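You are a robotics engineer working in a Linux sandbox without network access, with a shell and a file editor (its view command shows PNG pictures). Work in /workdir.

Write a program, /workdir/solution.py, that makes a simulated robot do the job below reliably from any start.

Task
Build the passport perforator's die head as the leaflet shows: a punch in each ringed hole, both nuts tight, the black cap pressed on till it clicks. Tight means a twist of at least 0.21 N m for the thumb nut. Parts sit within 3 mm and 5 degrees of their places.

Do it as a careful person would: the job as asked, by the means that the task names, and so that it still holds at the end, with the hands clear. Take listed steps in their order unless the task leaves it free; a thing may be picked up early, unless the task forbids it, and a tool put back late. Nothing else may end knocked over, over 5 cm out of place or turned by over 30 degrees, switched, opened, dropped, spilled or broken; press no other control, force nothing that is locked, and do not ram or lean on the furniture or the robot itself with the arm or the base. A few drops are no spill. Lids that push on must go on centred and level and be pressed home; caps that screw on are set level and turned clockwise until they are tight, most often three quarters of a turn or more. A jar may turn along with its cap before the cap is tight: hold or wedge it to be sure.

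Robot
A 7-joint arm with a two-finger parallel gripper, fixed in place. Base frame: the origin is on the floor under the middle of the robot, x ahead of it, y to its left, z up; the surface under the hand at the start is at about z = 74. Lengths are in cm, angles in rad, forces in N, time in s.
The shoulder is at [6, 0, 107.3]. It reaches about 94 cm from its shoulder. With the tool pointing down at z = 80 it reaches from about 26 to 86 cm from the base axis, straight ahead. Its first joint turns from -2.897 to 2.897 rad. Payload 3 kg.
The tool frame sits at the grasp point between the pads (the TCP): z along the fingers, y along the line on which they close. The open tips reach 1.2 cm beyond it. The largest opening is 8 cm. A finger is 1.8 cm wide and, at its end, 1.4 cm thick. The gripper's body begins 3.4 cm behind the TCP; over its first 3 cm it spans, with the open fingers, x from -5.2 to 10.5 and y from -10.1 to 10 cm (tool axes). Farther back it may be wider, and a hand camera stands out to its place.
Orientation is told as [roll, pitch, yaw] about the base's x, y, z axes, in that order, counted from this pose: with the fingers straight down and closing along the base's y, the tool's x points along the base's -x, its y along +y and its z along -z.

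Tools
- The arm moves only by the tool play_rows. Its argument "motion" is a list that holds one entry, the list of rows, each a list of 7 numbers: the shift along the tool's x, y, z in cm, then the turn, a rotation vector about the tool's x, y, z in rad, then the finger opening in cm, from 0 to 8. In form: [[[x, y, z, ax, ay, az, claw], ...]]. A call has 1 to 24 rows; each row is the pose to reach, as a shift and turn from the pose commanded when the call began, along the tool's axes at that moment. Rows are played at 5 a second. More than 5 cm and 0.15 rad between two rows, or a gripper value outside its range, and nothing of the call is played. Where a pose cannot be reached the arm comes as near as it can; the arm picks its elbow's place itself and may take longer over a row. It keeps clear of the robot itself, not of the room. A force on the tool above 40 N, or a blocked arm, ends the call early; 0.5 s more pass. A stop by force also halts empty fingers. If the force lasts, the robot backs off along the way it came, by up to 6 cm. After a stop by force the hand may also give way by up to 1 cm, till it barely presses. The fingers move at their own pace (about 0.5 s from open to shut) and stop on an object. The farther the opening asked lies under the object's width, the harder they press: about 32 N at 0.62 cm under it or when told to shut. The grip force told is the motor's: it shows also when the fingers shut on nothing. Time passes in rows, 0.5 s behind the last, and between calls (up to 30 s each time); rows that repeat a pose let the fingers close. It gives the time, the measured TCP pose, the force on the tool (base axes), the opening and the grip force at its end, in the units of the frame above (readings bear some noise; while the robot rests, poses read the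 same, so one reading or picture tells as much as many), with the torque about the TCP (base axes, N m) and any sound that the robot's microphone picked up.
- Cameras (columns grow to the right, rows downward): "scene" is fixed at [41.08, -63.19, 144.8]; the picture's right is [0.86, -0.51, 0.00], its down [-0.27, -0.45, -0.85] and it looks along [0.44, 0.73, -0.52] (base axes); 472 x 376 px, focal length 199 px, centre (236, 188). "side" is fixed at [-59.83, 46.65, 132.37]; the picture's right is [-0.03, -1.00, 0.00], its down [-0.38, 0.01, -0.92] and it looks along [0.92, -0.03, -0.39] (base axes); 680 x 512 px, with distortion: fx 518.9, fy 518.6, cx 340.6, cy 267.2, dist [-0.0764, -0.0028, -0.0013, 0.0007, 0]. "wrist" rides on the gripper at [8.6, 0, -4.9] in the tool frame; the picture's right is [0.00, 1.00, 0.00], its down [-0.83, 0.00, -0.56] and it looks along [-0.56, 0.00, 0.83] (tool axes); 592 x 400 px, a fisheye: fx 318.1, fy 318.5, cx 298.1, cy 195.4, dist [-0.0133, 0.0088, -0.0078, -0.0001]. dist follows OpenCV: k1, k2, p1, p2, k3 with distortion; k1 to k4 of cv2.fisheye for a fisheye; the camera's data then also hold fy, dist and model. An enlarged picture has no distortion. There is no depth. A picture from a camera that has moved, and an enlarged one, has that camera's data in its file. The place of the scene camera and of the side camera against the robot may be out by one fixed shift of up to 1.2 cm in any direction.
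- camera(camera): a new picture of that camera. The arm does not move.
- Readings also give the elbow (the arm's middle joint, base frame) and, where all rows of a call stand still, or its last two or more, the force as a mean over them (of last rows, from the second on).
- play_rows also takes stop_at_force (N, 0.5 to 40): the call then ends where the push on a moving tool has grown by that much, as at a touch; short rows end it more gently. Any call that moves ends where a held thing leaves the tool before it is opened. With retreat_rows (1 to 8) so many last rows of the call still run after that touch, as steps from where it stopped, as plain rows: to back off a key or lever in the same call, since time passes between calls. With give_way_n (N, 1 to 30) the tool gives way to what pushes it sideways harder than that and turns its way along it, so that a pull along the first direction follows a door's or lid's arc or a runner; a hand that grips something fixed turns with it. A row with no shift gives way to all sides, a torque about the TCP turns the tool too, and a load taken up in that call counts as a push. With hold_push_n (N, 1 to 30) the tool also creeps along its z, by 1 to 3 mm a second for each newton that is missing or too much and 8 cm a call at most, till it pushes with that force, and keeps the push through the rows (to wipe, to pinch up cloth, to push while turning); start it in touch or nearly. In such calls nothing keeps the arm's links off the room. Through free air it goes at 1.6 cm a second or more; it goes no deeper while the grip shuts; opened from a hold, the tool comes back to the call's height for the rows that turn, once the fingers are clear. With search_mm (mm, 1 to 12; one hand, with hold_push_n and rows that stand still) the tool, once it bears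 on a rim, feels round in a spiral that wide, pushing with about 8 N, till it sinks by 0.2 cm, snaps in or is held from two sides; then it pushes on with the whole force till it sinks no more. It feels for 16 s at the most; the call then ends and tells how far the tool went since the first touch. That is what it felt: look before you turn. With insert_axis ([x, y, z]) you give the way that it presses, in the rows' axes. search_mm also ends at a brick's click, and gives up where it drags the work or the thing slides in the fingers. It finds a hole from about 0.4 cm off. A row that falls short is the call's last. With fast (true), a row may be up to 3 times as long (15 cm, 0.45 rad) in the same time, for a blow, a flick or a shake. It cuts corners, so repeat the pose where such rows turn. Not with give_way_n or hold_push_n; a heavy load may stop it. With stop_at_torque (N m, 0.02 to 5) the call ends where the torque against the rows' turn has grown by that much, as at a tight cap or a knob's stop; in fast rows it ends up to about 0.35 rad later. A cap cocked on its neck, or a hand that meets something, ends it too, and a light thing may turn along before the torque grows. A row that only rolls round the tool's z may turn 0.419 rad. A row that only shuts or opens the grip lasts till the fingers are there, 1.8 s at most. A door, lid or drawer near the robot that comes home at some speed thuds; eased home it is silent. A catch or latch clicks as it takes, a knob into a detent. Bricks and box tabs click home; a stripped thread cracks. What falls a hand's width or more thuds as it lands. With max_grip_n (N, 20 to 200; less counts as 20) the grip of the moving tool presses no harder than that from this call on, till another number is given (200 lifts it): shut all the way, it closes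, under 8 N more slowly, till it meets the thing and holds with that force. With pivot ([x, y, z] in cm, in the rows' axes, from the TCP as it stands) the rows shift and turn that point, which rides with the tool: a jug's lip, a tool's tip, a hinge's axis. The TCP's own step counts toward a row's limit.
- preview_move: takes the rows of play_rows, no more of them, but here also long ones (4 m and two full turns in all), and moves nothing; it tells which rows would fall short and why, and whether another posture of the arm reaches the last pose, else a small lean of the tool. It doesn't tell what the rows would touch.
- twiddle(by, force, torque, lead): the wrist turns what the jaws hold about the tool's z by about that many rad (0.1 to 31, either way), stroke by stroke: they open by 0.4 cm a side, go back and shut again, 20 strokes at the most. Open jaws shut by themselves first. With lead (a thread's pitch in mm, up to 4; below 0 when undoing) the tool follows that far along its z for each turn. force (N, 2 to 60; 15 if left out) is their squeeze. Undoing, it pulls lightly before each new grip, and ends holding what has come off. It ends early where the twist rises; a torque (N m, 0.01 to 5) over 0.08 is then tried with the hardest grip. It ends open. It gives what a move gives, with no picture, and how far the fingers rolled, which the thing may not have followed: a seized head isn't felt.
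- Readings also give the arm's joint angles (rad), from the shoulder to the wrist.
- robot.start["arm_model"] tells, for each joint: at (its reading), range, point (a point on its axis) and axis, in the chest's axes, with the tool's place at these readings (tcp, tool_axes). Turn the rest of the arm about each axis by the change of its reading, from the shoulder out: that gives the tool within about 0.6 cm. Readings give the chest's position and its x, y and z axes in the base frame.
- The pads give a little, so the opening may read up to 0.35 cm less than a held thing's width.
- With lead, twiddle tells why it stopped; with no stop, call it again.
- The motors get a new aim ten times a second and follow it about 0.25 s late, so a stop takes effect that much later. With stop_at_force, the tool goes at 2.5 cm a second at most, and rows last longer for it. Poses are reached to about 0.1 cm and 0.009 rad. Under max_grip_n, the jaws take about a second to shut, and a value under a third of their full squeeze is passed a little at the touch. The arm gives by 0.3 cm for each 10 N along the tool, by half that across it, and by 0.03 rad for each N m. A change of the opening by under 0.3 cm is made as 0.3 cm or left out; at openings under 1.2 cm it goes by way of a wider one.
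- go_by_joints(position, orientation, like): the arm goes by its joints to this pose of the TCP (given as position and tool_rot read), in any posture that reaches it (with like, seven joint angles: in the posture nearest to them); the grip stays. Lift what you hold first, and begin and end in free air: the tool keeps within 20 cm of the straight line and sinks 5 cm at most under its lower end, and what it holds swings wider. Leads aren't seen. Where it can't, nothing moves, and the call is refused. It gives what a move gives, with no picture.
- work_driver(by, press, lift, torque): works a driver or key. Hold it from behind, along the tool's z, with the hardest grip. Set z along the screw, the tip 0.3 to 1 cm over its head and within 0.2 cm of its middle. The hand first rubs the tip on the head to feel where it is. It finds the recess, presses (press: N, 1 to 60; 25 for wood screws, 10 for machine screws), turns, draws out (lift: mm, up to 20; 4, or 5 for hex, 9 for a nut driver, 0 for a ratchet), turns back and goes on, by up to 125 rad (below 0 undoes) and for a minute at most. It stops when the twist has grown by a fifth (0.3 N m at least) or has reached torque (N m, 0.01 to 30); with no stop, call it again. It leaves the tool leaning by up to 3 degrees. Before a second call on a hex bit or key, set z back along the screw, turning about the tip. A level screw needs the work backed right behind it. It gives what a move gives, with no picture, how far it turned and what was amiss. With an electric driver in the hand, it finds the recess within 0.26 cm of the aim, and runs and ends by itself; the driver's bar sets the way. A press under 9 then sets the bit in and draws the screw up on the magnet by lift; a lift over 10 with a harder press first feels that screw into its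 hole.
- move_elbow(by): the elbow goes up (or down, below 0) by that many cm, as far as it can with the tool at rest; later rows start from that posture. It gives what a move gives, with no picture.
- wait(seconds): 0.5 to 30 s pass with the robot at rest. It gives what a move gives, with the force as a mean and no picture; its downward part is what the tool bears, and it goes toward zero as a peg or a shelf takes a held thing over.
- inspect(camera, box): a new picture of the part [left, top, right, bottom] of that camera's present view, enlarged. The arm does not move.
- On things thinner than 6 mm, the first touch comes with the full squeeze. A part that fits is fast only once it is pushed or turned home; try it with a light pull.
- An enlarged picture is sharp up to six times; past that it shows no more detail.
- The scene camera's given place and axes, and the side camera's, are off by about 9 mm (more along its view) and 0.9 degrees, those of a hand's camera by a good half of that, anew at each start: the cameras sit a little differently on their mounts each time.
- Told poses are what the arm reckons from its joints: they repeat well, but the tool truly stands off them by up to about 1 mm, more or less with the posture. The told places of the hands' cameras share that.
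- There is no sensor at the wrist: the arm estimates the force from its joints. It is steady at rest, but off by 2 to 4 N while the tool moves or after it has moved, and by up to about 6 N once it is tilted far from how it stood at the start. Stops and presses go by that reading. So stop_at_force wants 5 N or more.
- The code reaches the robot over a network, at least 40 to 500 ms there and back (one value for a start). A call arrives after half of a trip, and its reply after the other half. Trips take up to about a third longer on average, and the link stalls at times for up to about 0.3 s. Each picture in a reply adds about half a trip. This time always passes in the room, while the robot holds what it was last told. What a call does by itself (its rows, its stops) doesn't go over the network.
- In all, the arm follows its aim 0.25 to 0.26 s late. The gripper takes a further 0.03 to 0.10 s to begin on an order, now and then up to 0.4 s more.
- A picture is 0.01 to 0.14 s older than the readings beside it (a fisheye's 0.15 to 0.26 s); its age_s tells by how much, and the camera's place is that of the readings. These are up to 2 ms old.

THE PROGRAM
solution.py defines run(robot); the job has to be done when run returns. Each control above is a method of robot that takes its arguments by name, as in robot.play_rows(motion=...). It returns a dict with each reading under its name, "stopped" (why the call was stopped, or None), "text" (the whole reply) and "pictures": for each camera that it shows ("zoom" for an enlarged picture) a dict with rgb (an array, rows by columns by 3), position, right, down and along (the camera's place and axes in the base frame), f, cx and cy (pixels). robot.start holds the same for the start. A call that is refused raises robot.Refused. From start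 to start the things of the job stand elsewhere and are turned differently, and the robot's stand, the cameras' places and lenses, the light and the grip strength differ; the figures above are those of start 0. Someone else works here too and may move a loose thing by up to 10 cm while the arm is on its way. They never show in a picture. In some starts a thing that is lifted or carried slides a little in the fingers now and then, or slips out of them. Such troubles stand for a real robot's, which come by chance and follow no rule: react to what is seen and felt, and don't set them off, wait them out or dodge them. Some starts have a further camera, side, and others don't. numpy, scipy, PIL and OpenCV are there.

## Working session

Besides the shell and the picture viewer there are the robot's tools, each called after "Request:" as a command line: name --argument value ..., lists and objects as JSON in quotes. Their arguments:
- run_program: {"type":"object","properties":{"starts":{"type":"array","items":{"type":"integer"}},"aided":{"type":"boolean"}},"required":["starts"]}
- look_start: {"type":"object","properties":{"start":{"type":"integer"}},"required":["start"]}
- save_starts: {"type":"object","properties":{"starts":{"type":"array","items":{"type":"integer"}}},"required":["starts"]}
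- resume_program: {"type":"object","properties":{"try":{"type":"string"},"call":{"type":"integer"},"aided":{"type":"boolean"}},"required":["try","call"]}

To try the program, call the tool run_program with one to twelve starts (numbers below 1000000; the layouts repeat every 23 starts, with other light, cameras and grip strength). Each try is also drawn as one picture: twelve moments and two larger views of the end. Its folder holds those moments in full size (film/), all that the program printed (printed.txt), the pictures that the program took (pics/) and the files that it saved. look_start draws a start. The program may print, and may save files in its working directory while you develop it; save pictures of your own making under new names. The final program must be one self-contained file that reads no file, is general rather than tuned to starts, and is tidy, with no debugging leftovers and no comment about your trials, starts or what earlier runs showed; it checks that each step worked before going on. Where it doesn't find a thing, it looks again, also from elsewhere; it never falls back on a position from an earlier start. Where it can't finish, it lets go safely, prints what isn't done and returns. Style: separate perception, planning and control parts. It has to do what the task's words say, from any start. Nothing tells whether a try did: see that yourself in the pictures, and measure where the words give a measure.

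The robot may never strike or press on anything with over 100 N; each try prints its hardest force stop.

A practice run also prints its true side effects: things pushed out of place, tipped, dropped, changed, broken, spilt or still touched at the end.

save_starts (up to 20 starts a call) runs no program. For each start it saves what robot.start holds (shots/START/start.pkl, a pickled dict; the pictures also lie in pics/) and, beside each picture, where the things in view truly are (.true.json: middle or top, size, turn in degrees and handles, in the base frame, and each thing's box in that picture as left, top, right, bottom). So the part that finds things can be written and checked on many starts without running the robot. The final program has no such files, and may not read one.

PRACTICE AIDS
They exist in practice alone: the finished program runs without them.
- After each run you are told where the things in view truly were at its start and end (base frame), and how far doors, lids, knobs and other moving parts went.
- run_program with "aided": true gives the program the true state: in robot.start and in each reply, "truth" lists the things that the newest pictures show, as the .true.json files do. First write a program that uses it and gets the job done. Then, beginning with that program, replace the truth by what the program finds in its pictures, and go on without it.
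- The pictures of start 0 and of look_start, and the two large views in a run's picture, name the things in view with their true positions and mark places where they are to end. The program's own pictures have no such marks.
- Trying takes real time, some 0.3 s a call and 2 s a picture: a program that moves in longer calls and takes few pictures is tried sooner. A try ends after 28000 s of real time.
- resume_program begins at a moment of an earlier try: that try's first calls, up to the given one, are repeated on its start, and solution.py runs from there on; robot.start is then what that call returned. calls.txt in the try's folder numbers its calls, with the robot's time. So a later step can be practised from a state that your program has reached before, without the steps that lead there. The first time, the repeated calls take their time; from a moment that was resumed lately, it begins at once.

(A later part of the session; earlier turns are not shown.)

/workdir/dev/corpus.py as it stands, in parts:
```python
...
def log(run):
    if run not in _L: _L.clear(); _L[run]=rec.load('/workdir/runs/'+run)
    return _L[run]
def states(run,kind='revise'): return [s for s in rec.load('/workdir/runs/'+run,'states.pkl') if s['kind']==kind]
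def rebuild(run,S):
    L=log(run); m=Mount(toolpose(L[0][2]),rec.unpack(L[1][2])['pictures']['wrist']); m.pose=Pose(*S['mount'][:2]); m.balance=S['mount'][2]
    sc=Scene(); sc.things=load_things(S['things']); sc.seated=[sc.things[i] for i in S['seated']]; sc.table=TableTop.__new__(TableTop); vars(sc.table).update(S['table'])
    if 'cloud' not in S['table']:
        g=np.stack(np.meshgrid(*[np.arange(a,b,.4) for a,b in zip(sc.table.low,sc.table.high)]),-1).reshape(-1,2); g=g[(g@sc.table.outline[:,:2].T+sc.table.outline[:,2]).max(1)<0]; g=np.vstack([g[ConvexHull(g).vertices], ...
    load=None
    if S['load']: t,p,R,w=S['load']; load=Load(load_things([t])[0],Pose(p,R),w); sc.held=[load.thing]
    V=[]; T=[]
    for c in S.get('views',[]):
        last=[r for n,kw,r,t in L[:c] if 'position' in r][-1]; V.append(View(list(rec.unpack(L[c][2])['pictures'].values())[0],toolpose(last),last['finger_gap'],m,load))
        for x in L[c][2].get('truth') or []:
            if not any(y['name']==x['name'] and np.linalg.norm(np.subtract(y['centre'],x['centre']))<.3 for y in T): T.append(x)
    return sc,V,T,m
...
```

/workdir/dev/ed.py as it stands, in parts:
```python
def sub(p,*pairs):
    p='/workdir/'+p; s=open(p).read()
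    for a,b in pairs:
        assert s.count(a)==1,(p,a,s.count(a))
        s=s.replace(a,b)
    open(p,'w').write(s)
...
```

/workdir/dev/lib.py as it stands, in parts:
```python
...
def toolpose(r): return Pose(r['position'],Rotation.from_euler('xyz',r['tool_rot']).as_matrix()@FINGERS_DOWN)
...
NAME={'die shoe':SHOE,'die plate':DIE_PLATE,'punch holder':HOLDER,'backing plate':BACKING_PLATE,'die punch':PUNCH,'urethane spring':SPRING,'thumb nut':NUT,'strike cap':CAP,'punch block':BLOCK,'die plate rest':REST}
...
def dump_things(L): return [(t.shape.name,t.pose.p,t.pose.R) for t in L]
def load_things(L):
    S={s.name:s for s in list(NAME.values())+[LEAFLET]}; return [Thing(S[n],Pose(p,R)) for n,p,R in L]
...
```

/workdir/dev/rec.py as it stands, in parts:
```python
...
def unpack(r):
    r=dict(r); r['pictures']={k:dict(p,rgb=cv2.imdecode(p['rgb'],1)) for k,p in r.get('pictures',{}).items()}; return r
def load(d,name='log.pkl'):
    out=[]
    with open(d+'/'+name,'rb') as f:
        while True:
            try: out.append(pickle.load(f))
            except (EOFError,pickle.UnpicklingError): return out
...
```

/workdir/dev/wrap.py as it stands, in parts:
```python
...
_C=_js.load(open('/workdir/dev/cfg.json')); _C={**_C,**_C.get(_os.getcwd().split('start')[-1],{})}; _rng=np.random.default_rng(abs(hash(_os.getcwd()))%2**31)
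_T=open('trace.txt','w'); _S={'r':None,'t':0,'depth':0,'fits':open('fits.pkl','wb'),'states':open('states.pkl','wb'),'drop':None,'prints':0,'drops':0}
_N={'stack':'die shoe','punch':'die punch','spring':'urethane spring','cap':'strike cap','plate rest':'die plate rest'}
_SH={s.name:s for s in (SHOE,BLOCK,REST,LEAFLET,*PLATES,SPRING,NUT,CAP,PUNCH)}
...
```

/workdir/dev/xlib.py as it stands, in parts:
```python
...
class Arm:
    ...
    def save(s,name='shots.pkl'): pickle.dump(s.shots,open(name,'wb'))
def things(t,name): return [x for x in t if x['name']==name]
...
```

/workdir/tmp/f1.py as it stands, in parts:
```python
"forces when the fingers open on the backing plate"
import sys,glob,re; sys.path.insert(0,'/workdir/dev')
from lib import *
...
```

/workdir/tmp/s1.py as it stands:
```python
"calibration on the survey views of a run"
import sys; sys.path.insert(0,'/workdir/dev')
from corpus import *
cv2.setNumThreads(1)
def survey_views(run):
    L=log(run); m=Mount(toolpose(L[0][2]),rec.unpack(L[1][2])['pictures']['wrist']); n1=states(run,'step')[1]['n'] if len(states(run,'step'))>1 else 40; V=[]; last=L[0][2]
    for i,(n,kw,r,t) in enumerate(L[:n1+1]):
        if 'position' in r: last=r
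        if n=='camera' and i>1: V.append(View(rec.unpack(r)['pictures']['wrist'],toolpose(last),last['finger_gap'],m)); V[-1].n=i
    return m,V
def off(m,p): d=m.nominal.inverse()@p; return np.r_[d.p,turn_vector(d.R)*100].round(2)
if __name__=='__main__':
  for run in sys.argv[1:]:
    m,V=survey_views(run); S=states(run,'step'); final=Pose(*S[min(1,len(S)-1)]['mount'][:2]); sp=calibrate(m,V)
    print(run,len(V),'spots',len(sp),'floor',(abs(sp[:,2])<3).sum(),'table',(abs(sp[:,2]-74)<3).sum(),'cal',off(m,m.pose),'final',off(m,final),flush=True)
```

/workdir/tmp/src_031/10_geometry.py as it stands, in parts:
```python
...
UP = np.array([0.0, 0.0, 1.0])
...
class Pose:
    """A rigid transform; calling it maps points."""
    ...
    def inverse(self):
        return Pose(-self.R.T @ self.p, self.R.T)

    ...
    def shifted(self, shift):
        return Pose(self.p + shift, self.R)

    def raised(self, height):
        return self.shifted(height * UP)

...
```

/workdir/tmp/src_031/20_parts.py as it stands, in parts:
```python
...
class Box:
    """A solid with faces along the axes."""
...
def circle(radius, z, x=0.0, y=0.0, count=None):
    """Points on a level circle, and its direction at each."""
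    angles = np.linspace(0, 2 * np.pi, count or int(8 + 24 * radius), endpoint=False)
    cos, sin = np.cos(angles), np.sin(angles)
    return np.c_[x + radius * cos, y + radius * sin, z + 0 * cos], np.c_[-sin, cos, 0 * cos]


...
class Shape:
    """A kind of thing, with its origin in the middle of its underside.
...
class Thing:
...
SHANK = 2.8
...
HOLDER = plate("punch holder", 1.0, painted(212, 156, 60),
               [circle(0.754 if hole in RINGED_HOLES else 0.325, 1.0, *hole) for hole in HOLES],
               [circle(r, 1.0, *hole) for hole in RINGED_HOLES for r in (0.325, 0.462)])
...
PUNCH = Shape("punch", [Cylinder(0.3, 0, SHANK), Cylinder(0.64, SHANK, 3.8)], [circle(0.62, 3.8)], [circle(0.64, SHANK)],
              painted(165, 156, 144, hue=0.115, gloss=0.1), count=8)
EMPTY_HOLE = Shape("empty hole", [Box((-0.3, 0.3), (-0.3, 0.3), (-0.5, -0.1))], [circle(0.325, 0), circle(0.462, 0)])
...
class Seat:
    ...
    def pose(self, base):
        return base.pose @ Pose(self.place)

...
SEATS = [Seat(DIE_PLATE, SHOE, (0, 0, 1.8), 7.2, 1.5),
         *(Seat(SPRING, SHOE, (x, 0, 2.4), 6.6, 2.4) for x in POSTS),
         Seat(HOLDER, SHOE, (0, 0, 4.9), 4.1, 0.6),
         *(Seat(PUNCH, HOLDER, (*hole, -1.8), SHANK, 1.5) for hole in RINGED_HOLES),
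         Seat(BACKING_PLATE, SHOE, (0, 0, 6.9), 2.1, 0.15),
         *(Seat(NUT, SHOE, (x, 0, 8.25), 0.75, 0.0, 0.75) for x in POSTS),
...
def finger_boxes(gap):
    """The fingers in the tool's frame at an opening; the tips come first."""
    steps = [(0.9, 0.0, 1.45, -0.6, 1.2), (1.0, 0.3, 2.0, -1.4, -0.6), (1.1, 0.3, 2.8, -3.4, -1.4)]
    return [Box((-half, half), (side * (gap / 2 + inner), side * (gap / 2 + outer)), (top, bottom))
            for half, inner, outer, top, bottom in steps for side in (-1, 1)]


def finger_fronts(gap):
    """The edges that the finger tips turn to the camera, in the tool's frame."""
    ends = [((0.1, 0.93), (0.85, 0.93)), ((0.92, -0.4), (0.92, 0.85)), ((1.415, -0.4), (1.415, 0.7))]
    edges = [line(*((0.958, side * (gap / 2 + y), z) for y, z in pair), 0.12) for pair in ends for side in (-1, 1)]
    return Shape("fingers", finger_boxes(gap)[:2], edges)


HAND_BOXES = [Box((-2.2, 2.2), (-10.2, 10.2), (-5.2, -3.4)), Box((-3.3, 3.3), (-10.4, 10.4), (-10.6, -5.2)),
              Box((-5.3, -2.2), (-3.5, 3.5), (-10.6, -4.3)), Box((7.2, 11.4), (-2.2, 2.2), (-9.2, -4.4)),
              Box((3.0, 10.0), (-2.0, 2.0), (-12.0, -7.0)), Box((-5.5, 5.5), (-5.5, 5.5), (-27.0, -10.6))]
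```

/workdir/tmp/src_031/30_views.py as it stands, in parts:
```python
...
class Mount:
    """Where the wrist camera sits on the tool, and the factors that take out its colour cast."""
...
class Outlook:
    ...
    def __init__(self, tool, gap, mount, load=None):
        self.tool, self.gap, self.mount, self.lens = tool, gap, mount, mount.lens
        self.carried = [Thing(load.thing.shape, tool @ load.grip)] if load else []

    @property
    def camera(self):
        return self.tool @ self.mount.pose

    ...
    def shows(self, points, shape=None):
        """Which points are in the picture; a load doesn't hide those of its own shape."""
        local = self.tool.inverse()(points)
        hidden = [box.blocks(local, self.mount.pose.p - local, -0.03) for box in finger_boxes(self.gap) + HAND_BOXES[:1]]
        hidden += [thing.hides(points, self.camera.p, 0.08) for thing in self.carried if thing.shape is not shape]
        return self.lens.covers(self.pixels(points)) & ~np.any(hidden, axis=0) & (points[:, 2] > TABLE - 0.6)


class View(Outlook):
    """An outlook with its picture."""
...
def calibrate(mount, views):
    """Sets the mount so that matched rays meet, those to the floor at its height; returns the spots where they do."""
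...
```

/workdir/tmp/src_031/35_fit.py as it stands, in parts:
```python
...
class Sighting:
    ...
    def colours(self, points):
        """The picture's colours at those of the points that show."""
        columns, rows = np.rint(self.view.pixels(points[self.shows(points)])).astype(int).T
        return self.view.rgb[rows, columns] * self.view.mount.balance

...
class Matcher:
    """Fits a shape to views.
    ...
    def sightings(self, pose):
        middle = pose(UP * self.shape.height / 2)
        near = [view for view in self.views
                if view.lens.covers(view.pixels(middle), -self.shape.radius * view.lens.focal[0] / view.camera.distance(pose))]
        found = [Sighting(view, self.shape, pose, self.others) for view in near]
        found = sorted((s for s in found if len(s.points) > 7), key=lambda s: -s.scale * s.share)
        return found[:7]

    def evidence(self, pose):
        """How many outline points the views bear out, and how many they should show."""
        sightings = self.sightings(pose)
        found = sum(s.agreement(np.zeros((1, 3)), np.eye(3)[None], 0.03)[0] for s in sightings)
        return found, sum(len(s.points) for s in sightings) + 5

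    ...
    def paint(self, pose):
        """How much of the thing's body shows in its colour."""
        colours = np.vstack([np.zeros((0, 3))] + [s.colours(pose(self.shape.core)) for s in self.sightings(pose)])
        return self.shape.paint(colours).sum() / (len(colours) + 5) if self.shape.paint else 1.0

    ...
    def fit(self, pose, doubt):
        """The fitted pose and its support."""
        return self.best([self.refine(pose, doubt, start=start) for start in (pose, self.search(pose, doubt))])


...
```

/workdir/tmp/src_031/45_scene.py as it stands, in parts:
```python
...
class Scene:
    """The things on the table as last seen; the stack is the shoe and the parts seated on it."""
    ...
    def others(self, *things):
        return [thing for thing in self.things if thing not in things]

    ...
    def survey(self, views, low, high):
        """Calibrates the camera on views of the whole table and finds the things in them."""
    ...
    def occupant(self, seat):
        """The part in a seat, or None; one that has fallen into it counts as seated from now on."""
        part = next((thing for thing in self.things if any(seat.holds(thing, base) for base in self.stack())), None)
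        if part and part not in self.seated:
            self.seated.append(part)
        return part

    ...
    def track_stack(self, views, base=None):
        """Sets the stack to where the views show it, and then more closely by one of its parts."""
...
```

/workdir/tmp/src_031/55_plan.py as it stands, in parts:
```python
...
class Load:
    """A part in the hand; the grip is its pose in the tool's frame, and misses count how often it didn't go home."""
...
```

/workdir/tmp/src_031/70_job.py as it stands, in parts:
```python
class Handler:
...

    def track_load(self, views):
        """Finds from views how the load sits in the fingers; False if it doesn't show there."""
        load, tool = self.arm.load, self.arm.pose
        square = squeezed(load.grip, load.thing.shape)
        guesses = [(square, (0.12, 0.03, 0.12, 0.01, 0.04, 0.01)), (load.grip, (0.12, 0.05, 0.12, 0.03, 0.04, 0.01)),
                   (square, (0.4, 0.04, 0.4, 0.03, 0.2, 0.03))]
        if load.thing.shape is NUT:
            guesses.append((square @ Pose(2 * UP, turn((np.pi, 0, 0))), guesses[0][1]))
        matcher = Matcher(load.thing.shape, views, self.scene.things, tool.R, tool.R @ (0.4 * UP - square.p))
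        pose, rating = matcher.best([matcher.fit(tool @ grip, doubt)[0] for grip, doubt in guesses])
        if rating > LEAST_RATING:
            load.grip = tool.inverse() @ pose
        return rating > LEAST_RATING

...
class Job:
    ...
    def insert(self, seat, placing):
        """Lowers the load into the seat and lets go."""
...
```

View /workdir/tmp/a.png

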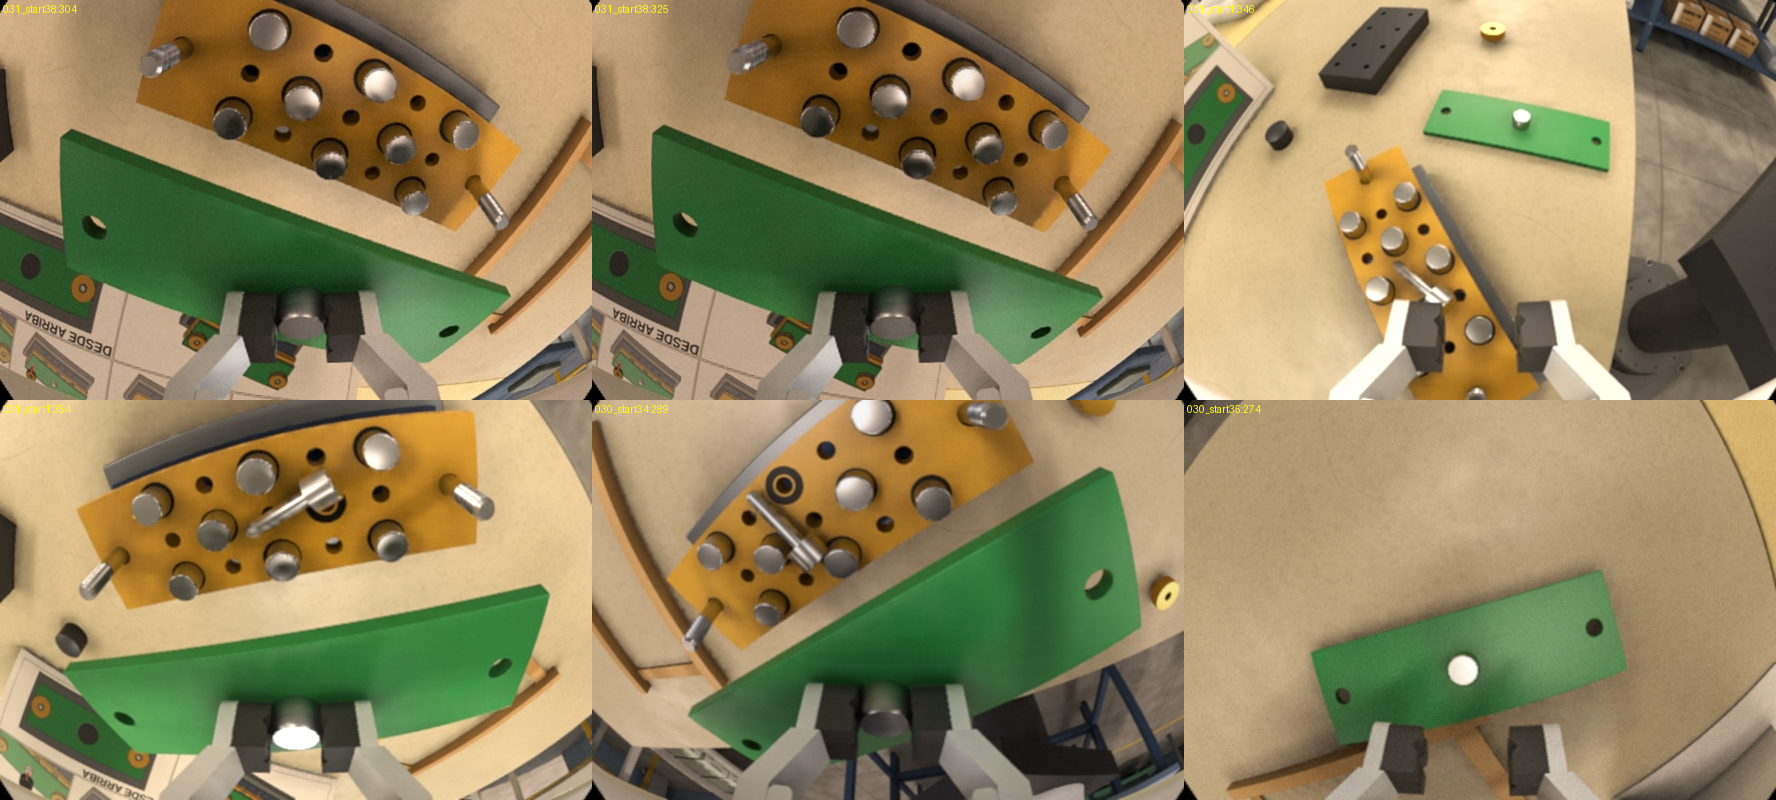

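```bash
cd /workdir; export OMP_NUM_THREADS=1 OPENBLAS_NUM_THREADS=1; cat > tmp/e8.py <<'E'
"dataset: views of the holder at sight/confirm; per ringed hole the head and ring supports. usage: out RUN.."
import sys; sys.path.insert(0,'/workdir/dev')
from corpus import *
cv2.setNumThreads(1)
SH={s.name:s for s in NAME.values()}; PS=[s for s in SEATS if s.shape is PUNCH]; D=[]
for run in sys.argv[2:]:
    L=log(run)
    for F in rec.load('/workdir/runs/'+run,'fits.pkl'):
        if F['caller'] not in('track_load','locate') or F['shape'] not in('punch','backing plate'): continue
        m=Mount(toolpose(L[0][2]),rec.unpack(L[1][2])['pictures']['wrist']); m.pose=Pose(*F['mount'][:2]); m.balance=F['mount'][2]
        K=load_things(F['others']); me=Thing(SH[F['shape']],Pose(*F['prior'])); V=[]
        if F['caller']=='track_load' and F['doubt'][1]!=.03: continue
        if F['caller']=='locate':
            if F['doubt'][2]!=.3 or F['shape']!='punch': continue
            K.append(me)
        for c in F['views']:
            last=[r for n,kw,r,t in L[:c] if 'position' in r][-1]; tool=toolpose(last); load=Load(me,tool.inverse()@Pose(*F['pose']),1) if F['caller']=='track_load' else None
            V.append(View(list(rec.unpack(L[c][2])['pictures'].values())[0],tool,last['finger_gap'],m,load))
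        sc=Scene(); sc.things=K
        for seat in SEATS: sc.occupant(seat)
        H=[t for t in sc.seated if t.shape is HOLDER]
        if not H or not sc.track_stack(V,H[0] if F['caller']=='track_load' and F['shape']=='punch' else None): continue
        T=[x for c in F['views'] for x in (L[c][2].get('truth') or []) if x['name']=='die punch']
        D.append(dict(run=run,n=F['n'],kind=F['caller'][:4]+F['shape'][:2],views=F['views'],things=dump_things(sc.things),seated=[sc.things.index(t) for t in sc.seated],mount=F['mount'],load=(F['shape'],F['pose']) if F['caller']=='track_load' else None,
            believed=[sc.occupant(s) is not None for s in PS],true=[any(np.linalg.norm(s.pose(H[0])(UP*1.9)-x['centre'])<.5 for x in T) for s in PS] if T else None))
pickle.dump(D,open(sys.argv[1],'wb')); print(len(D))
E
(timeout 570 python tmp/e8.py tmp/holes1.pkl 030_start3{0,1,2,3,4,5,6,7,9} & timeout 570 python tmp/e8.py tmp/holes2.pkl 031_start{1,2,4,5,6,13,34,35,38}; wait)
```

```text
153
182
```

```bash
cd /workdir; export OMP_NUM_THREADS=1 OPENBLAS_NUM_THREADS=1; cat > tmp/e9.py <<'E'
"head and ring supports on the dataset"
import sys; sys.path.insert(0,'/workdir/dev')
from corpus import *
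cv2.setNumThreads(1)
SH={s.name:s for s in NAME.values()}; PS=[s for s in SEATS if s.shape is PUNCH]
def cases(f):
    for d in pickle.load(open(f,'rb')):
        L=log(d['run']); m=Mount(toolpose(L[0][2]),rec.unpack(L[1][2])['pictures']['wrist']); m.pose=Pose(*d['mount'][:2]); m.balance=d['mount'][2]; V=[]
        for c in d['views']:
            last=[r for n,kw,r,t in L[:c] if 'position' in r][-1]; tool=toolpose(last); load=d['load'] and Load(Thing(SH[d['load'][0]],Pose(*d['load'][1])),tool.inverse()@Pose(*d['load'][1]),1)
            V.append(View(list(rec.unpack(L[c][2])['pictures'].values())[0],tool,last['finger_gap'],m,load))
        sc=Scene(); sc.things=load_things(d['things']); sc.seated=[sc.things[i] for i in d['seated']]
        yield d,sc,V
if __name__=='__main__':
  HEAD=Shape('head',[Box((-.3,.3),(-.3,.3),(-.5,-.1))],[circle(.62,0)]); R=[]
  for d,sc,V in cases(sys.argv[1]):
    H=[t for t in sc.seated if t.shape is HOLDER][0]
    for k,s in enumerate(PS):
        me=sc.occupant(s); O=sc.others(me); p=s.pose(H); r={}
        for name,shape,z in (('ring',EMPTY_HOLE,SHANK),('head',HEAD,3.8),('punch',PUNCH,0)):
            M=Matcher(shape,V,O); q,sup=M.fit(p.raised(z),(.04,.04,.03*(name!='ring'),0,0,0)); r[name]=sup; r[name+'n']=M.evidence(q)[1]-5; r[name+'s']=max([x.share for x in M.sightings(q)]+[0])
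        # colour of the head's top
        pts=np.vstack([circle(rr,3.8,count=12)[0] for rr in (.2,.35,.5)]); C=np.vstack([np.zeros((0,3))]+[x.colours(p(pts)) for x in Matcher(HEAD,V,O).sightings(p.raised(3.8))])
        r['orange']=HOLDER.paint(C).mean() if len(C) else -1; r['dark']=(C.sum(1)<150).mean() if len(C) else -1
        R.append(dict(r,run=d['run'],n=d['n'],kind=d['kind'],k=k,believed=d['believed'][k],true=d['true'] and d['true'][k]))
  pickle.dump(R,open(sys.argv[1]+'.out','wb'))
E
(timeout 570 python tmp/e9.py tmp/holes1.pkl & timeout 570 python tmp/e9.py tmp/holes2.pkl; wait); cat > tmp/e10.py <<'E'
import pickle,numpy as np
R=sum((pickle.load(open('/workdir/tmp/holes%d.pkl.out'%i,'rb')) for i in (1,2)),[])
np.set_printoptions(precision=2,suppress=True)
for b in (True,False):
    X=[r for r in R if r['believed']==b and r['heads']>.6]; print('believed',b,len(X),'of',sum(r['believed']==b for r in R))
    for k in ('ring','head','punch','orange','dark'): print('  ',k,np.percentile([r[k] for r in X],(0,1,5,50,95,99,100)))
    print('   head-ring',np.percentile([r['head']-r['ring'] for r in X],(0,1,5,50,95,99,100)))
X=sorted([r for r in R if r['believed'] and r['heads']>.6],key=lambda r:r['head']-r['ring'])
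for r in X[:32]: print(r['run'],r['n'],r['kind'],r['k'],r['true'],*['%s %.2f'%(k,r[k]) for k in ('ring','head','punch','orange','dark','rings','heads')])
E
python tmp/e10.py
```

```text
believed True 1275 of 1498
   ring [-0.14 -0.1  -0.06  0.05  0.18  0.31  0.82]
   head [-0.12  0.27  0.45  0.65  0.78  0.8   0.83]
   punch [-0.    0.27  0.38  0.55  0.73  0.76  0.81]
   orange [0.   0.   0.   0.   0.   0.03 0.78]
   dark [0.   0.   0.   0.   0.11 0.64 0.94]
   head-ring [-0.87  0.12  0.38  0.6   0.78  0.85  0.89]
believed False 1046 of 1182
   ring [0.17 0.3  0.44 0.73 0.83 0.84 0.86]
   head [-0.22 -0.16 -0.14  0.02  0.23  0.33  0.66]
   punch [-0.17 -0.09 -0.04  0.07  0.23  0.34  0.55]
   orange [0.   0.   0.14 0.67 0.99 1.   1.  ]
   dark [0.   0.   0.   0.11 0.61 0.69 1.  ]
   head-ring [-1.01 -0.96 -0.92 -0.69 -0.37 -0.17  0.39]
031_start4 330 tracba 2 False ring 0.75 head -0.11 punch 0.03 orange 0.46 dark 0.31 rings 1.00 heads 1.00
031_start1 269 tracba 7 False ring 0.73 head -0.12 punch 0.09 orange 0.65 dark 0.19 rings 1.00 heads 1.00
031_start4 242 tracpu 5 False ring 0.69 head -0.02 punch -0.00 orange 0.78 dark 0.08 rings 1.00 heads 1.00
031_start2 211 tracpu 3 False ring 0.69 head 0.02 punch 0.09 orange 0.36 dark 0.00 rings 1.00 heads 1.00
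030_start34 289 tracba 3 None ring 0.82 head 0.18 punch 0.32 orange 0.16 dark 0.53 rings 1.00 heads 1.00
030_start35 255 tracpu 2 None ring 0.81 head 0.34 punch 0.28 orange 0.18 dark 0.72 rings 1.00 heads 1.00
030_start35 262 locapu 2 None ring 0.68 head 0.28 punch 0.25 orange 0.09 dark 0.53 rings 1.00 heads 1.00
031_start2 339 tracba 5 False ring 0.66 head 0.27 punch 0.25 orange 0.07 dark 0.86 rings 1.00 heads 1.00
031_start1 354 tracba 5 False ring 0.34 head 0.07 punch 0.07 orange 0.15 dark 0.47 rings 1.00 heads 1.00
030_start35 276 tracba 2 None ring 0.45 head 0.23 punch 0.12 orange 0.23 dark 0.53 rings 1.00 heads 1.00
030_start33 207 locapu 1 None ring 0.10 head 0.12 punch 0.16 orange 0.00 dark 0.14 rings 1.00 heads 0.68
030_start32 253 locapu 2 None ring 0.12 head 0.17 punch 0.38 orange 0.01 dark 0.00 rings 1.00 heads 1.00
031_start5 219 locapu 2 True ring 0.17 head 0.23 punch 0.14 orange 0.06 dark 0.03 rings 1.00 heads 1.00
030_start37 236 locapu 3 None ring 0.14 head 0.27 punch 0.37 orange 0.00 dark 0.00 rings 1.00 heads 1.00
031_start2 314 tracpu 3 True ring 0.15 head 0.29 punch 0.38 orange 0.00 dark 0.00 rings 0.85 heads 0.64
030_start31 225 locapu 1 None ring 0.06 head 0.23 punch 0.47 orange 0.00 dark 0.06 rings 1.00 heads 1.00
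030_start32 285 locapu 2 None ring 0.08 head 0.28 punch 0.38 orange 0.00 dark 0.00 rings 1.00 heads 1.00
031_start2 305 locapu 1 True ring 0.06 head 0.26 punch 0.23 orange 0.01 dark 0.00 rings 1.00 heads 1.00
030_start33 255 locapu 2 None ring 0.09 head 0.32 punch 0.28 orange 0.00 dark 0.00 rings 1.00 heads 0.68
031_start13 264 locapu 1 True ring 0.09 head 0.32 punch 0.36 orange 0.00 dark 0.00 rings 0.91 heads 0.73
030_start36 241 locapu 3 None ring 0.20 head 0.43 punch 0.48 orange 0.00 dark 0.00 rings 1.00 heads 1.00
030_start33 191 locapu 0 None ring 0.06 head 0.29 punch 0.22 orange 0.01 dark 0.03 rings 1.00 heads 0.64
031_start2 305 locapu 2 True ring 0.03 head 0.27 punch 0.28 orange 0.00 dark 0.00 rings 1.00 heads 1.00
031_start2 260 tracpu 0 True ring 0.18 head 0.42 punch 0.49 orange 0.00 dark 0.00 rings 1.00 heads 1.00
030_start33 239 locapu 2 None ring 0.03 head 0.28 punch 0.25 orange 0.01 dark 0.00 rings 1.00 heads 1.00
030_start33 239 locapu 3 None ring 0.07 head 0.33 punch 0.34 orange 0.00 dark 0.00 rings 1.00 heads 1.00
031_start4 374 tracpu 3 True ring 0.08 head 0.35 punch 0.49 orange 0.01 dark 0.00 rings 0.94 heads 1.00
031_start4 374 tracpu 0 True ring 0.15 head 0.42 punch 0.61 orange 0.01 dark 0.00 rings 1.00 heads 1.00
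030_start33 223 locapu 0 None ring 0.09 head 0.37 punch 0.37 orange 0.00 dark 0.00 rings 1.00 heads 0.77
031_start2 305 locapu 3 True ring 0.08 head 0.37 punch 0.34 orange 0.00 dark 0.00 rings 1.00 heads 1.00
030_start33 223 locapu 4 None ring 0.10 head 0.39 punch 0.36 orange 0.01 dark 0.00 rings 1.00 heads 1.00
031_start4 374 tracpu 4 True ring 0.13 head 0.42 punch 0.52 orange 0.00 dark 0.00 rings 1.00 heads 1.00
```

```bash
cd /workdir; cat > tmp/e10.py <<'E'
import pickle,numpy as np
R=sum((pickle.load(open('/workdir/tmp/holes%d.pkl.out'%i,'rb')) for i in (1,2)),[])
np.set_printoptions(precision=2,suppress=True)
X=sorted([r for r in R if r['believed']],key=lambda r:r['punch']-r['ring'])
f=lambda r:print(r['run'],r['n'],r['kind'],r['k'],r['true'],*['%s %.2f'%(k,r[k]) for k in ('ring','head','punch','rings','heads')])
for r in X[7:20]: f(r)
print()
for r in sorted([r for r in R if not r['believed'] and r['rings']>.5],key=lambda r:r['ring']-r['punch'])[:8]: f(r)
print()
for r in R:
    if r['run']=='031_start38' and r['believed'] and r['ring']>.25 or r['run']=='031_start1' and r['n']==346 and r['k']==5: f(r)
print([(r['run'][4:],r['n'],r['k']) for r in R if r['kind']=='tracba' and r['rings']<.5])
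E
python tmp/e10.py
```

```text
031_start2 339 tracba 5 False ring 0.66 head 0.27 punch 0.25 rings 1.00 heads 1.00
030_start35 276 tracba 2 None ring 0.45 head 0.23 punch 0.12 rings 1.00 heads 1.00
031_start1 354 tracba 5 False ring 0.34 head 0.07 punch 0.07 rings 1.00 heads 1.00
030_start36 182 tracpu 1 None ring 0.00 head 0.00 punch -0.06 rings 0.00 heads 0.00
030_start30 241 tracpu 1 None ring 0.00 head 0.00 punch -0.05 rings 0.00 heads 0.00
031_start2 244 tracpu 1 True ring 0.00 head 0.00 punch -0.03 rings 0.00 heads 0.00
031_start5 219 locapu 2 True ring 0.17 head 0.23 punch 0.14 rings 1.00 heads 1.00
030_start37 220 locapu 1 None ring 0.02 head 0.00 punch 0.00 rings 0.32 heads 0.00
030_start37 229 tracpu 0 None ring 0.00 head 0.00 punch -0.02 rings 0.00 heads 0.00
030_start34 264 locapu 0 None ring 0.27 head 0.30 punch 0.26 rings 0.26 heads 0.36
031_start2 186 tracpu 0 True ring 0.04 head 0.00 punch 0.03 rings 0.32 heads 0.00
030_start34 220 tracpu 3 None ring 0.20 head 0.00 punch 0.19 rings 0.62 heads 0.00
030_start33 216 tracpu 0 None ring 0.00 head 0.00 punch -0.00 rings 0.00 heads 0.00

031_start38 305 tracba 4 True ring 0.24 head 0.64 punch 0.55 rings 1.00 heads 1.00
031_start38 326 tracba 4 True ring 0.33 head 0.66 punch 0.54 rings 1.00 heads 1.00
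031_start38 367 tracba 4 True ring 0.35 head 0.62 punch 0.52 rings 1.00 heads 1.00
031_start6 135 locapu 7 False ring 0.32 head -0.02 punch 0.28 rings 1.00 heads 0.91
030_start37 143 tracpu 6 None ring 0.17 head 0.10 punch 0.09 rings 1.00 heads 1.00
030_start31 125 tracpu 7 None ring 0.21 head 0.15 punch 0.11 rings 1.00 heads 1.00
031_start34 172 locapu 6 False ring 0.35 head 0.06 punch 0.24 rings 0.88 heads 0.59
031_start34 172 locapu 7 False ring 0.38 head 0.13 punch 0.24 rings 0.74 heads 0.55

031_start1 346 locapu 5 False ring 0.00 head 0.00 punch 0.00 rings 0.00 heads 0.00
031_start38 304 tracba 4 True ring 0.30 head 0.61 punch 0.52 rings 1.00 heads 1.00
031_start38 325 tracba 4 True ring 0.31 head 0.67 punch 0.56 rings 1.00 heads 1.00
031_start38 366 tracba 4 True ring 0.34 head 0.65 punch 0.54 rings 1.00 heads 1.00
031_start38 389 tracba 4 True ring 0.32 head 0.64 punch 0.51 rings 1.00 heads 1.00
[('start30', 258, 0), ('start30', 258, 3), ('start30', 258, 6), ('start31', 265, 0), ('start31', 265, 3), ('start31', 265, 6), ('start32', 293, 1), ('start32', 293, 4), ('start32', 293, 7), ('start35', 276, 0), ('start36', 273, 1), ('start36', 273, 4), ('start36', 273, 7), ('start37', 268, 0), ('start37', 268, 3), ('start37', 268, 6), ('start39', 257, 3), ('start39', 257, 6), ('start35', 253, 0)]
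```

```bash
cd /workdir; for r in runs/030_* runs/031_* runs/024_* runs/021_*; do [ -f $r/trace.txt ] || continue; awk -v R=$(basename $r) '/> insert backing/{f=1} f&&/feel e/{e=$0} f&&/fit backing plate/{sub(/.*feel e/,"",e); sub(/.*fit backing plate/,""); sub(/err.*/,""); print R,"feel",substr(e,1,30),"fit",$0; f=0}' $r/trace.txt; done | sed -e 's/  */ /g'
```

```text
030_start30 feel [ 0.03 -0. 0.04] fit 0.72 d [0.01 0.01 0.01] [ 0. 0.01 -0. ] 
030_start31 feel [-0.04 0.01 0.01] fit 0.78 d [-0. -0. 0.02] [-0. 0.01 0. ] 
030_start32 feel [ 0.04 -0.01 0.05] fit 0.77 d [ 0. -0. 0.02] [ 0.01 -0.01 0. ] 
030_start33 feel [ 0.03 -0.02 -0.05] fit 0.65 d [ 0. -0.02 -0.01] [-0.01 -0. 0.01] 
030_start34 feel [0.07 0.02 0.17] fit 0.66 d [0.01 0.02 0.2 ] [0.01 0.03 0. ] 
030_start35 feel [ 0.07 -0. 0.09] fit 0.53 d [ 0.01 -0.03 0.1 ] [-0. 0.02 -0. ] 
030_start36 feel [-0.07 -0.02 0. ] fit 0.75 d [-0.01 -0.01 0.02] [-0. 0. 0.] 
030_start37 feel [-0.01 -0.03 0.07] fit 0.78 d [-0. -0. 0.01] [ 0. 0.01 -0. ] 
030_start39 feel [-0. 0.02 0.06] fit 0.72 d [-0.02 -0. -0.01] [-0.01 0. 0. ] 
031_start1 feel [-0.01 0.03 0.18] fit 0.77 d [-0.01 -0.02 0.18] [-0. 0.04 -0. ] 
031_start13 feel [-0.06 -0.04 0.02] fit 0.66 d [-0.02 -0.04 0.04] [0.01 0. 0. ] 
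031_start2 feel [ 0.01 0.04 -0.02] fit 0.70 d [ 0.02 -0.02 -0.01] [-0.01 -0.01 -0. ] 
031_start34 feel [-0.05 0.02 -0.02] fit 0.65 d [ 0.01 0.03 -0.01] [ 0.01 -0. -0. ] 
031_start35 feel [0.05 0.07 0.03] fit 0.61 d [ 0.01 -0. -0. ] [-0. 0. 0.] 
031_start38 feel [ 0.07 0.04 -0.03] fit 0.74 d [-0.01 -0.04 0.01] [-0.01 0.01 -0. ] 
031_start4 feel [-0.02 -0.02 0.02] fit 0.65 d [-0.03 -0.03 -0.02] [ 0.01 -0.01 -0.01] 
031_start5 feel [0.01 0.02 0.04] fit 0.74 d [-0. -0.01 0.01] [-0.01 0.01 0. ] 
031_start6 feel [-0.03 -0.01 -0. ] fit 0.79 d [ 0. -0.02 -0.01] [ 0. 0. -0.] 
024_start15 feel [ 0. -0. -0.01] fit 0.75 d [ 0.01 0. -0.01] [-0. 0. 0.] 
024_start22 feel [0.03 0.02 0.14] fit 0.69 d [-0. -0.01 0.01] [-0. 0. -0.] 
024_start8 feel [-0.03 0.06 0.16] fit 0.71 d [-0.02 -0.03 0.11] [-0.02 -0.01 0. ] 
021_start13 feel [ 0.01 0.02 -0.02] fit 0.71 d [ 0.02 0.03 -0.01] [-0. 0. -0.] 
021_start17 feel [ 0.03 -0.04 -0.01] fit 0.74 d [ 0.01 -0.01 -0. ] [-0.01 0. 0. ] 
021_start18 feel [-0.03 -0.02 0.01] fit 0.73 d [-0. -0.03 0.11] [0.02 0.01 0. ] 
021_start19 feel [-0.09 0.02 0.09] fit 0.60 d [ 0.02 -0.02 -0.02] [-0.01 -0.01 -0. ] 
021_start2 feel [ 0.07 -0. 0.04] fit 0.70 d [ 0.03 -0.03 -0.02] [-0. -0. -0.] 
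021_start20 feel [0.01 0.02 0.23] fit 0.62 d [-0.04 -0.03 0.04] [-0. 0. -0.] 
021_start4 feel [-0.04 0. 0.02] fit 0.70 d [ 0.01 -0.01 0.01] [ 0. -0.01 0. ] 
021_start5 feel [ 0.03 -0. -0.02] fit 0.74 d [ 0.01 0.01 -0. ] [-0.01 0.01 -0. ] 
```

```bash
cd /workdir; python - <<'E'
import sys; sys.path.insert(0,'/workdir/dev')
import rec
for run in ('024_start8','021_start18'):
    last=None
    for i,(n,kw,r,t) in enumerate(rec.load('/workdir/runs/'+run)):
        T=isinstance(r,dict) and r.get('truth')
        if n=='camera' and T and i>235:
            s=(sorted((x['centre'][2],x['tilt']) for x in T if x['name']=='die punch')[-2:],[(x['centre'][2],x['tilt']) for x in T if x['name']=='backing plate' and x['centre'][2]>80])
            if s!=last: print(run,i,s)
            last=s
E
```

```text
024_start8 237 ([(79.0, 0), (83.4, 1)], [])
024_start8 246 ([(79.0, 0), (79.0, 0)], [])
024_start8 254 ([(79.0, 0), (79.0, 0)], [(85.4, 1)])
024_start8 261 ([(79.0, 0), (79.0, 0)], [(81.9, 2)])
024_start8 281 ([(79.0, 1), (79.0, 1)], [(81.9, 2)])
024_start8 297 ([(79.0, 0), (79.0, 1)], [(81.9, 2)])
024_start8 322 ([(79.0, 0), (79.0, 0)], [(81.7, 0)])
021_start18 237 ([(79.0, 0), (83.3, 2)], [])
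021_start18 245 ([(79.0, 0), (79.0, 0)], [])
021_start18 255 ([(79.0, 0), (83.3, 1)], [])
021_start18 265 ([(79.1, 3), (79.1, 4)], [])
021_start18 268 ([(79.0, 0), (79.0, 0)], [])
021_start18 276 ([(79.0, 0), (79.0, 0)], [(85.4, 0)])
021_start18 283 ([(79.0, 0), (79.0, 0)], [(81.9, 2)])
021_start18 367 ([(79.0, 0), (79.0, 0)], [(81.7, 0)])
```

```bash
cd /workdir; export OMP_NUM_THREADS=1 OPENBLAS_NUM_THREADS=1; python - <<'E'
import sys; sys.path.insert(0,'/workdir/tmp')
from s1 import *
m,V=survey_views('031_start17')
F=rec.load('/workdir/runs/021_start17','fits.pkl'); print('021 mount',off(m,Pose(*F[-1]['mount'][:2])))
E
timeout 500 python tmp/s1.py 031_start{1,2,4,5,6,13,34,35,38} 030_start3{0,1,2,3,6,7,9}
```

```text
021 mount [ 0.01  0.48 -0.32  0.85  0.42 -0.31]
031_start1 17 spots 500 floor 31 table 216 cal [ 0.2  -0.07  0.28 -0.93 -0.53  0.31] final [ 0.16 -0.1   0.25 -1.01 -0.45  0.2 ]
031_start2 18 spots 525 floor 29 table 213 cal [ 0.13 -0.06  0.63 -0.05  0.69 -0.1 ] final [ 0.14  0.06 -0.17 -0.26  0.72 -0.07]
031_start4 18 spots 550 floor 12 table 224 cal [-0.2  -0.04 -1.62 -0.98  0.47 -0.26] final [-0.27 -0.18 -1.35 -1.12  0.62 -0.3 ]
031_start5 19 spots 587 floor 60 table 168 cal [-0.2   0.23 -0.71 -0.11 -0.07  0.19] final [-0.21  0.11 -0.71 -0.37  0.    0.23]
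031_start6 19 spots 418 floor 58 table 146 cal [0.3  0.06 1.09 0.46 0.88 0.04] final [ 0.15 -0.02  0.91  0.23  1.15 -0.18]
031_start13 16 spots 380 floor 4 table 164 cal [-0.19 -0.21  0.62  0.28 -0.63  0.76] final [-0.21 -0.1   0.25  0.29 -0.61  0.69]
031_start34 18 spots 495 floor 73 table 178 cal [ 0.27  0.83  0.65  0.39 -0.37 -0.15] final [ 0.21  0.78  0.48  0.13 -0.21 -0.13]
031_start35 18 spots 449 floor 48 table 130 cal [ 0.54 -0.68  0.8   0.64 -0.    0.31] final [ 0.5  -0.58  0.57  0.7   0.09  0.3 ]
031_start38 18 spots 521 floor 17 table 157 cal [ 0.05  0.41 -0.49 -0.56 -0.51  0.32] final [-0.06  0.19  0.02 -0.72 -0.3   0.32]
030_start30 18 spots 422 floor 21 table 173 cal [-0.27 -0.73  0.9  -0.36 -0.23 -0.63] final [-0.31 -0.72  0.61 -0.47 -0.11 -0.6 ]
030_start31 19 spots 493 floor 9 table 221 cal [-0.18  0.33 -0.3  -0.57 -0.51 -0.11] final [-0.22  0.26 -0.43 -0.81 -0.42 -0.11]
030_start32 18 spots 385 floor 44 table 199 cal [ 0.17 -0.15  0.87 -0.56  0.36  0.7 ] final [ 0.22 -0.08  0.61 -0.5   0.27  0.88]
030_start33 20 spots 574 floor 32 table 218 cal [-0.47  0.02  0.82 -0.6   1.16 -0.22] final [-0.45  0.07  0.15 -1.09  1.32  0.1 ]
030_start36 17 spots 444 floor 23 table 151 cal [-0.49  0.38 -0.72 -0.35  0.52  0.55] final [-0.44  0.41 -1.09 -0.58  0.52  0.58]
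030_start37 18 spots 617 floor 80 table 242 cal [-0.02 -0.68 -0.6  -1.08  0.85  0.48] final [-0.08 -0.75 -0.51 -1.27  0.98  0.41]
030_start39 19 spots 472 floor 30 table 170 cal [ 0.11 -0.46  0.24 -0.56  0.14  0.04] final [ 0.11 -0.44  0.16 -0.57  0.15  0.  ]
```

```bash
cd /workdir; export OMP_NUM_THREADS=1 OPENBLAS_NUM_THREADS=1; cat > tmp/s2.py <<'E'
"finger fit after the SIFT calibration"
import sys; sys.path.insert(0,'/workdir/tmp')
from s1 import *
def finger_shift(V,d=.5):
    still=copy.copy(V[0]); still.rgb=np.median([v.rgb for v in V],axis=0).astype(np.uint8)
    M=Matcher(finger_fronts(still.gap),[still],axes=still.camera.R); pose,sup=M.fit(still.tool,(.25,.25,.6,0,0,0)); return (still.tool.inverse()@pose).p,sup,still
if __name__=='__main__':
  for a in sys.argv[1:]:
    if '_' in a:
        m,V=survey_views(a); final=Pose(*states(a,'step')[1]['mount'][:2]); calibrate(m,V)
        if a=='031_start17': final=Pose(*rec.load('/workdir/runs/021_start17','fits.pkl')[-1]['mount'][:2])
    else:
        st,V,T,m,spots=survey(int(a)); V=V[:24]; L,p,R,b=pickle.load(open('/workdir/tmp/scene%s.pkl'%a,'rb')); final=Pose(p,R)
    t0=time.time(); s,sup,still=finger_shift(V); e=lambda p:(off(m,p)-off(m,final))
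    print(a,'cal err',e(m.pose),'-> %.2f'%sup,e(m.pose.shifted(-s))[:3],'%.1fs'%(time.time()-t0),flush=True)
  Image.fromarray(still.rgb).save('/workdir/tmp/a.png')
E
(timeout 560 python tmp/s2.py 031_start{1,2,4,5,6,13,17,34,35,38} 030_start3{0,1,2,3,6,7,9} & timeout 560 python tmp/s2.py $(seq 0 22) >tmp/o2.txt; wait; cat tmp/o2.txt)
```

```text
031_start1 cal err [ 0.04  0.03  0.03  0.08 -0.08  0.11] -> 0.91 [ 0.01  0.01 -0.02] 0.1s
031_start2 cal err [-0.01 -0.12  0.8   0.21 -0.03 -0.03] -> 0.80 [ 0.    0.02 -0.01] 0.1s
031_start4 cal err [ 0.07  0.14 -0.27  0.14 -0.15  0.04] -> 0.59 [ 0.02  0.16 -0.23] 0.1s
031_start5 cal err [ 0.01  0.12  0.    0.26 -0.07 -0.04] -> 0.37 [0.01 0.12 0.  ] 0.1s
031_start6 cal err [ 0.15  0.08  0.18  0.23 -0.27  0.22] -> 0.56 [0.1  0.06 0.1 ] 0.1s
031_start13 cal err [ 0.02 -0.11  0.37 -0.01 -0.02  0.07] -> 0.75 [0.02 0.03 0.08] 0.1s
031_start17 cal err [-0.16 -0.22  1.24  0.14  0.12  0.01] -> 0.82 [-0.02  0.    0.05] 0.1s
031_start34 cal err [ 0.06  0.05  0.17  0.26 -0.16 -0.02] -> 0.58 [0.08 0.04 0.12] 0.1s
031_start35 cal err [ 0.04 -0.1   0.23 -0.06 -0.09  0.01] -> 0.91 [ 0.01 -0.01  0.  ] 0.1s
031_start38 cal err [ 0.11  0.22 -0.51  0.16 -0.21  0.  ] -> 0.48 [ 0.03  0.24 -0.35] 0.1s
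030_start30 cal err [ 0.04 -0.01  0.29  0.11 -0.12 -0.03] -> 0.00 [0.01 0.   0.03] 0.1s
030_start31 cal err [ 0.04  0.07  0.13  0.24 -0.09  0.  ] -> 0.56 [0.07 0.05 0.08] 0.1s
030_start32 cal err [-0.05 -0.07  0.26 -0.06  0.09 -0.18] -> 0.67 [-0.02 -0.08  0.12] 0.1s
030_start33 cal err [-0.02 -0.05  0.67  0.49 -0.16 -0.32] -> 0.83 [ 0.03  0.18 -0.31] 0.1s
030_start36 cal err [-0.05 -0.03  0.37  0.23  0.   -0.03] -> 0.60 [-0.06  0.05  0.13] 0.1s
030_start37 cal err [ 0.06  0.07 -0.09  0.19 -0.13  0.07] -> 0.91 [ 0.02  0.01 -0.02] 0.1s
030_start39 cal err [ 0.   -0.02  0.08  0.01 -0.01  0.04] -> 0.90 [ 0.    0.   -0.02] 0.1s
0 cal err [ 0.06  0.13 -0.01  0.34 -0.07  0.18] -> 0.91 [0.02 0.03 0.  ] 0.2s
1 cal err [ 0.06  0.17 -0.31  0.17 -0.07  0.02] -> 0.60 [ 0.01  0.21 -0.31] 0.1s
2 cal err [ 0.   -0.02  0.17  0.08  0.    0.07] -> 0.90 [0.   0.01 0.  ] 0.1s
3 cal err [-0.02  0.08 -0.06  0.2  -0.04 -0.09] -> 0.91 [0.   0.01 0.01] 0.1s
4 cal err [ 0.02 -0.07  0.27  0.03 -0.09 -0.02] -> 0.84 [0.04 0.02 0.04] 0.1s
5 cal err [-0.04  0.08 -0.16 -0.02 -0.02 -0.18] -> 0.91 [-0.01  0.   -0.02] 0.1s
6 cal err [ 0.09  0.08 -0.03  0.13 -0.2   0.03] -> 0.91 [ 0.01  0.01 -0.03] 0.1s
7 cal err [-0.01  0.12 -0.11  0.2   0.02  0.04] -> 0.92 [-0.01  0.02 -0.01] 0.1s
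8 cal err [ 0.02  0.03  0.14  0.16 -0.05  0.03] -> 0.67 [0.05 0.02 0.09] 0.1s
9 cal err [ 0.06  0.    0.42  0.17 -0.08  0.1 ] -> 0.01 [0.09 0.   0.26] 0.1s
10 cal err [ 0.09  0.09  0.35  0.3  -0.12  0.21] -> 0.00 [0.11 0.08 0.17] 0.1s
11 cal err [-0.07  0.06 -0.14  0.04  0.13  0.06] -> 0.92 [-0.02  0.    0.  ] 0.1s
12 cal err [ 0.05  0.1   0.09  0.13 -0.08  0.14] -> 0.54 [0.07 0.07 0.04] 0.1s
13 cal err [ 0.06  0.05  0.18  0.22 -0.11 -0.04] -> 0.54 [0.08 0.04 0.14] 0.1s
14 cal err [-0.01 -0.07  0.27  0.14  0.01  0.11] -> 0.91 [0.01 0.   0.04] 0.1s
15 cal err [ 0.   -0.12  0.4   0.04  0.01  0.08] -> 0.75 [ 0.01  0.   -0.02] 0.1s
16 cal err [ 0.04  0.02  0.35  0.22 -0.11  0.01] -> 0.53 [0.09 0.08 0.17] 0.1s
17 cal err [ 0.01 -0.04  0.28  0.12 -0.03 -0.06] -> 0.00 [0.   0.   0.03] 0.1s
18 cal err [ 0.11  0.12 -0.09  0.16 -0.19  0.1 ] -> 0.90 [ 0.02  0.02 -0.01] 0.1s
19 cal err [ 0.01  0.08  0.13  0.24 -0.06  0.04] -> 0.44 [0.01 0.08 0.13] 0.2s
20 cal err [-0.02 -0.09  0.55  0.11 -0.05  0.02] -> 0.75 [ 0.    0.01 -0.05] 0.2s
21 cal err [-0.03  0.1   0.13  0.31  0.07  0.03] -> 0.29 [-0.03  0.1   0.13] 0.1s
22 cal err [-0.04  0.09 -0.11  0.23  0.07 -0.08] -> 0.91 [-0.01  0.03 -0.03] 0.1s
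```

```bash
cd /workdir; export OMP_NUM_THREADS=1 OPENBLAS_NUM_THREADS=1; python - <<'E'
import sys; sys.path.insert(0,'dev')
from ed import sub
sub('src/30_views.py',
("""        self.carried = [Thing(load.thing.shape, tool @ load.grip)] if load else []
""","""        self.screens = finger_boxes(gap) + HAND_BOXES[:1]
        self.carried = [Thing(load.thing.shape, tool @ load.grip)] if load else []
"""),
("for box in finger_boxes(self.gap) + HAND_BOXES[:1]]","for box in self.screens]"))
sub('tmp/s2.py',("still=copy.copy(V[0]);","still=copy.copy(V[0]); still.screens=[];"))
E
(timeout 560 python tmp/s2.py 031_start{1,2,4,5,6,13,17,34,35,38} 030_start3{0,1,2,3,6,7,9} & timeout 560 python tmp/s2.py $(seq 0 22) >tmp/o2.txt; wait; cat tmp/o2.txt) | sed -e 's/cal err.*->//' | paste - - | column -t -s$'\t'
```

```text
bash: column: command not found
```

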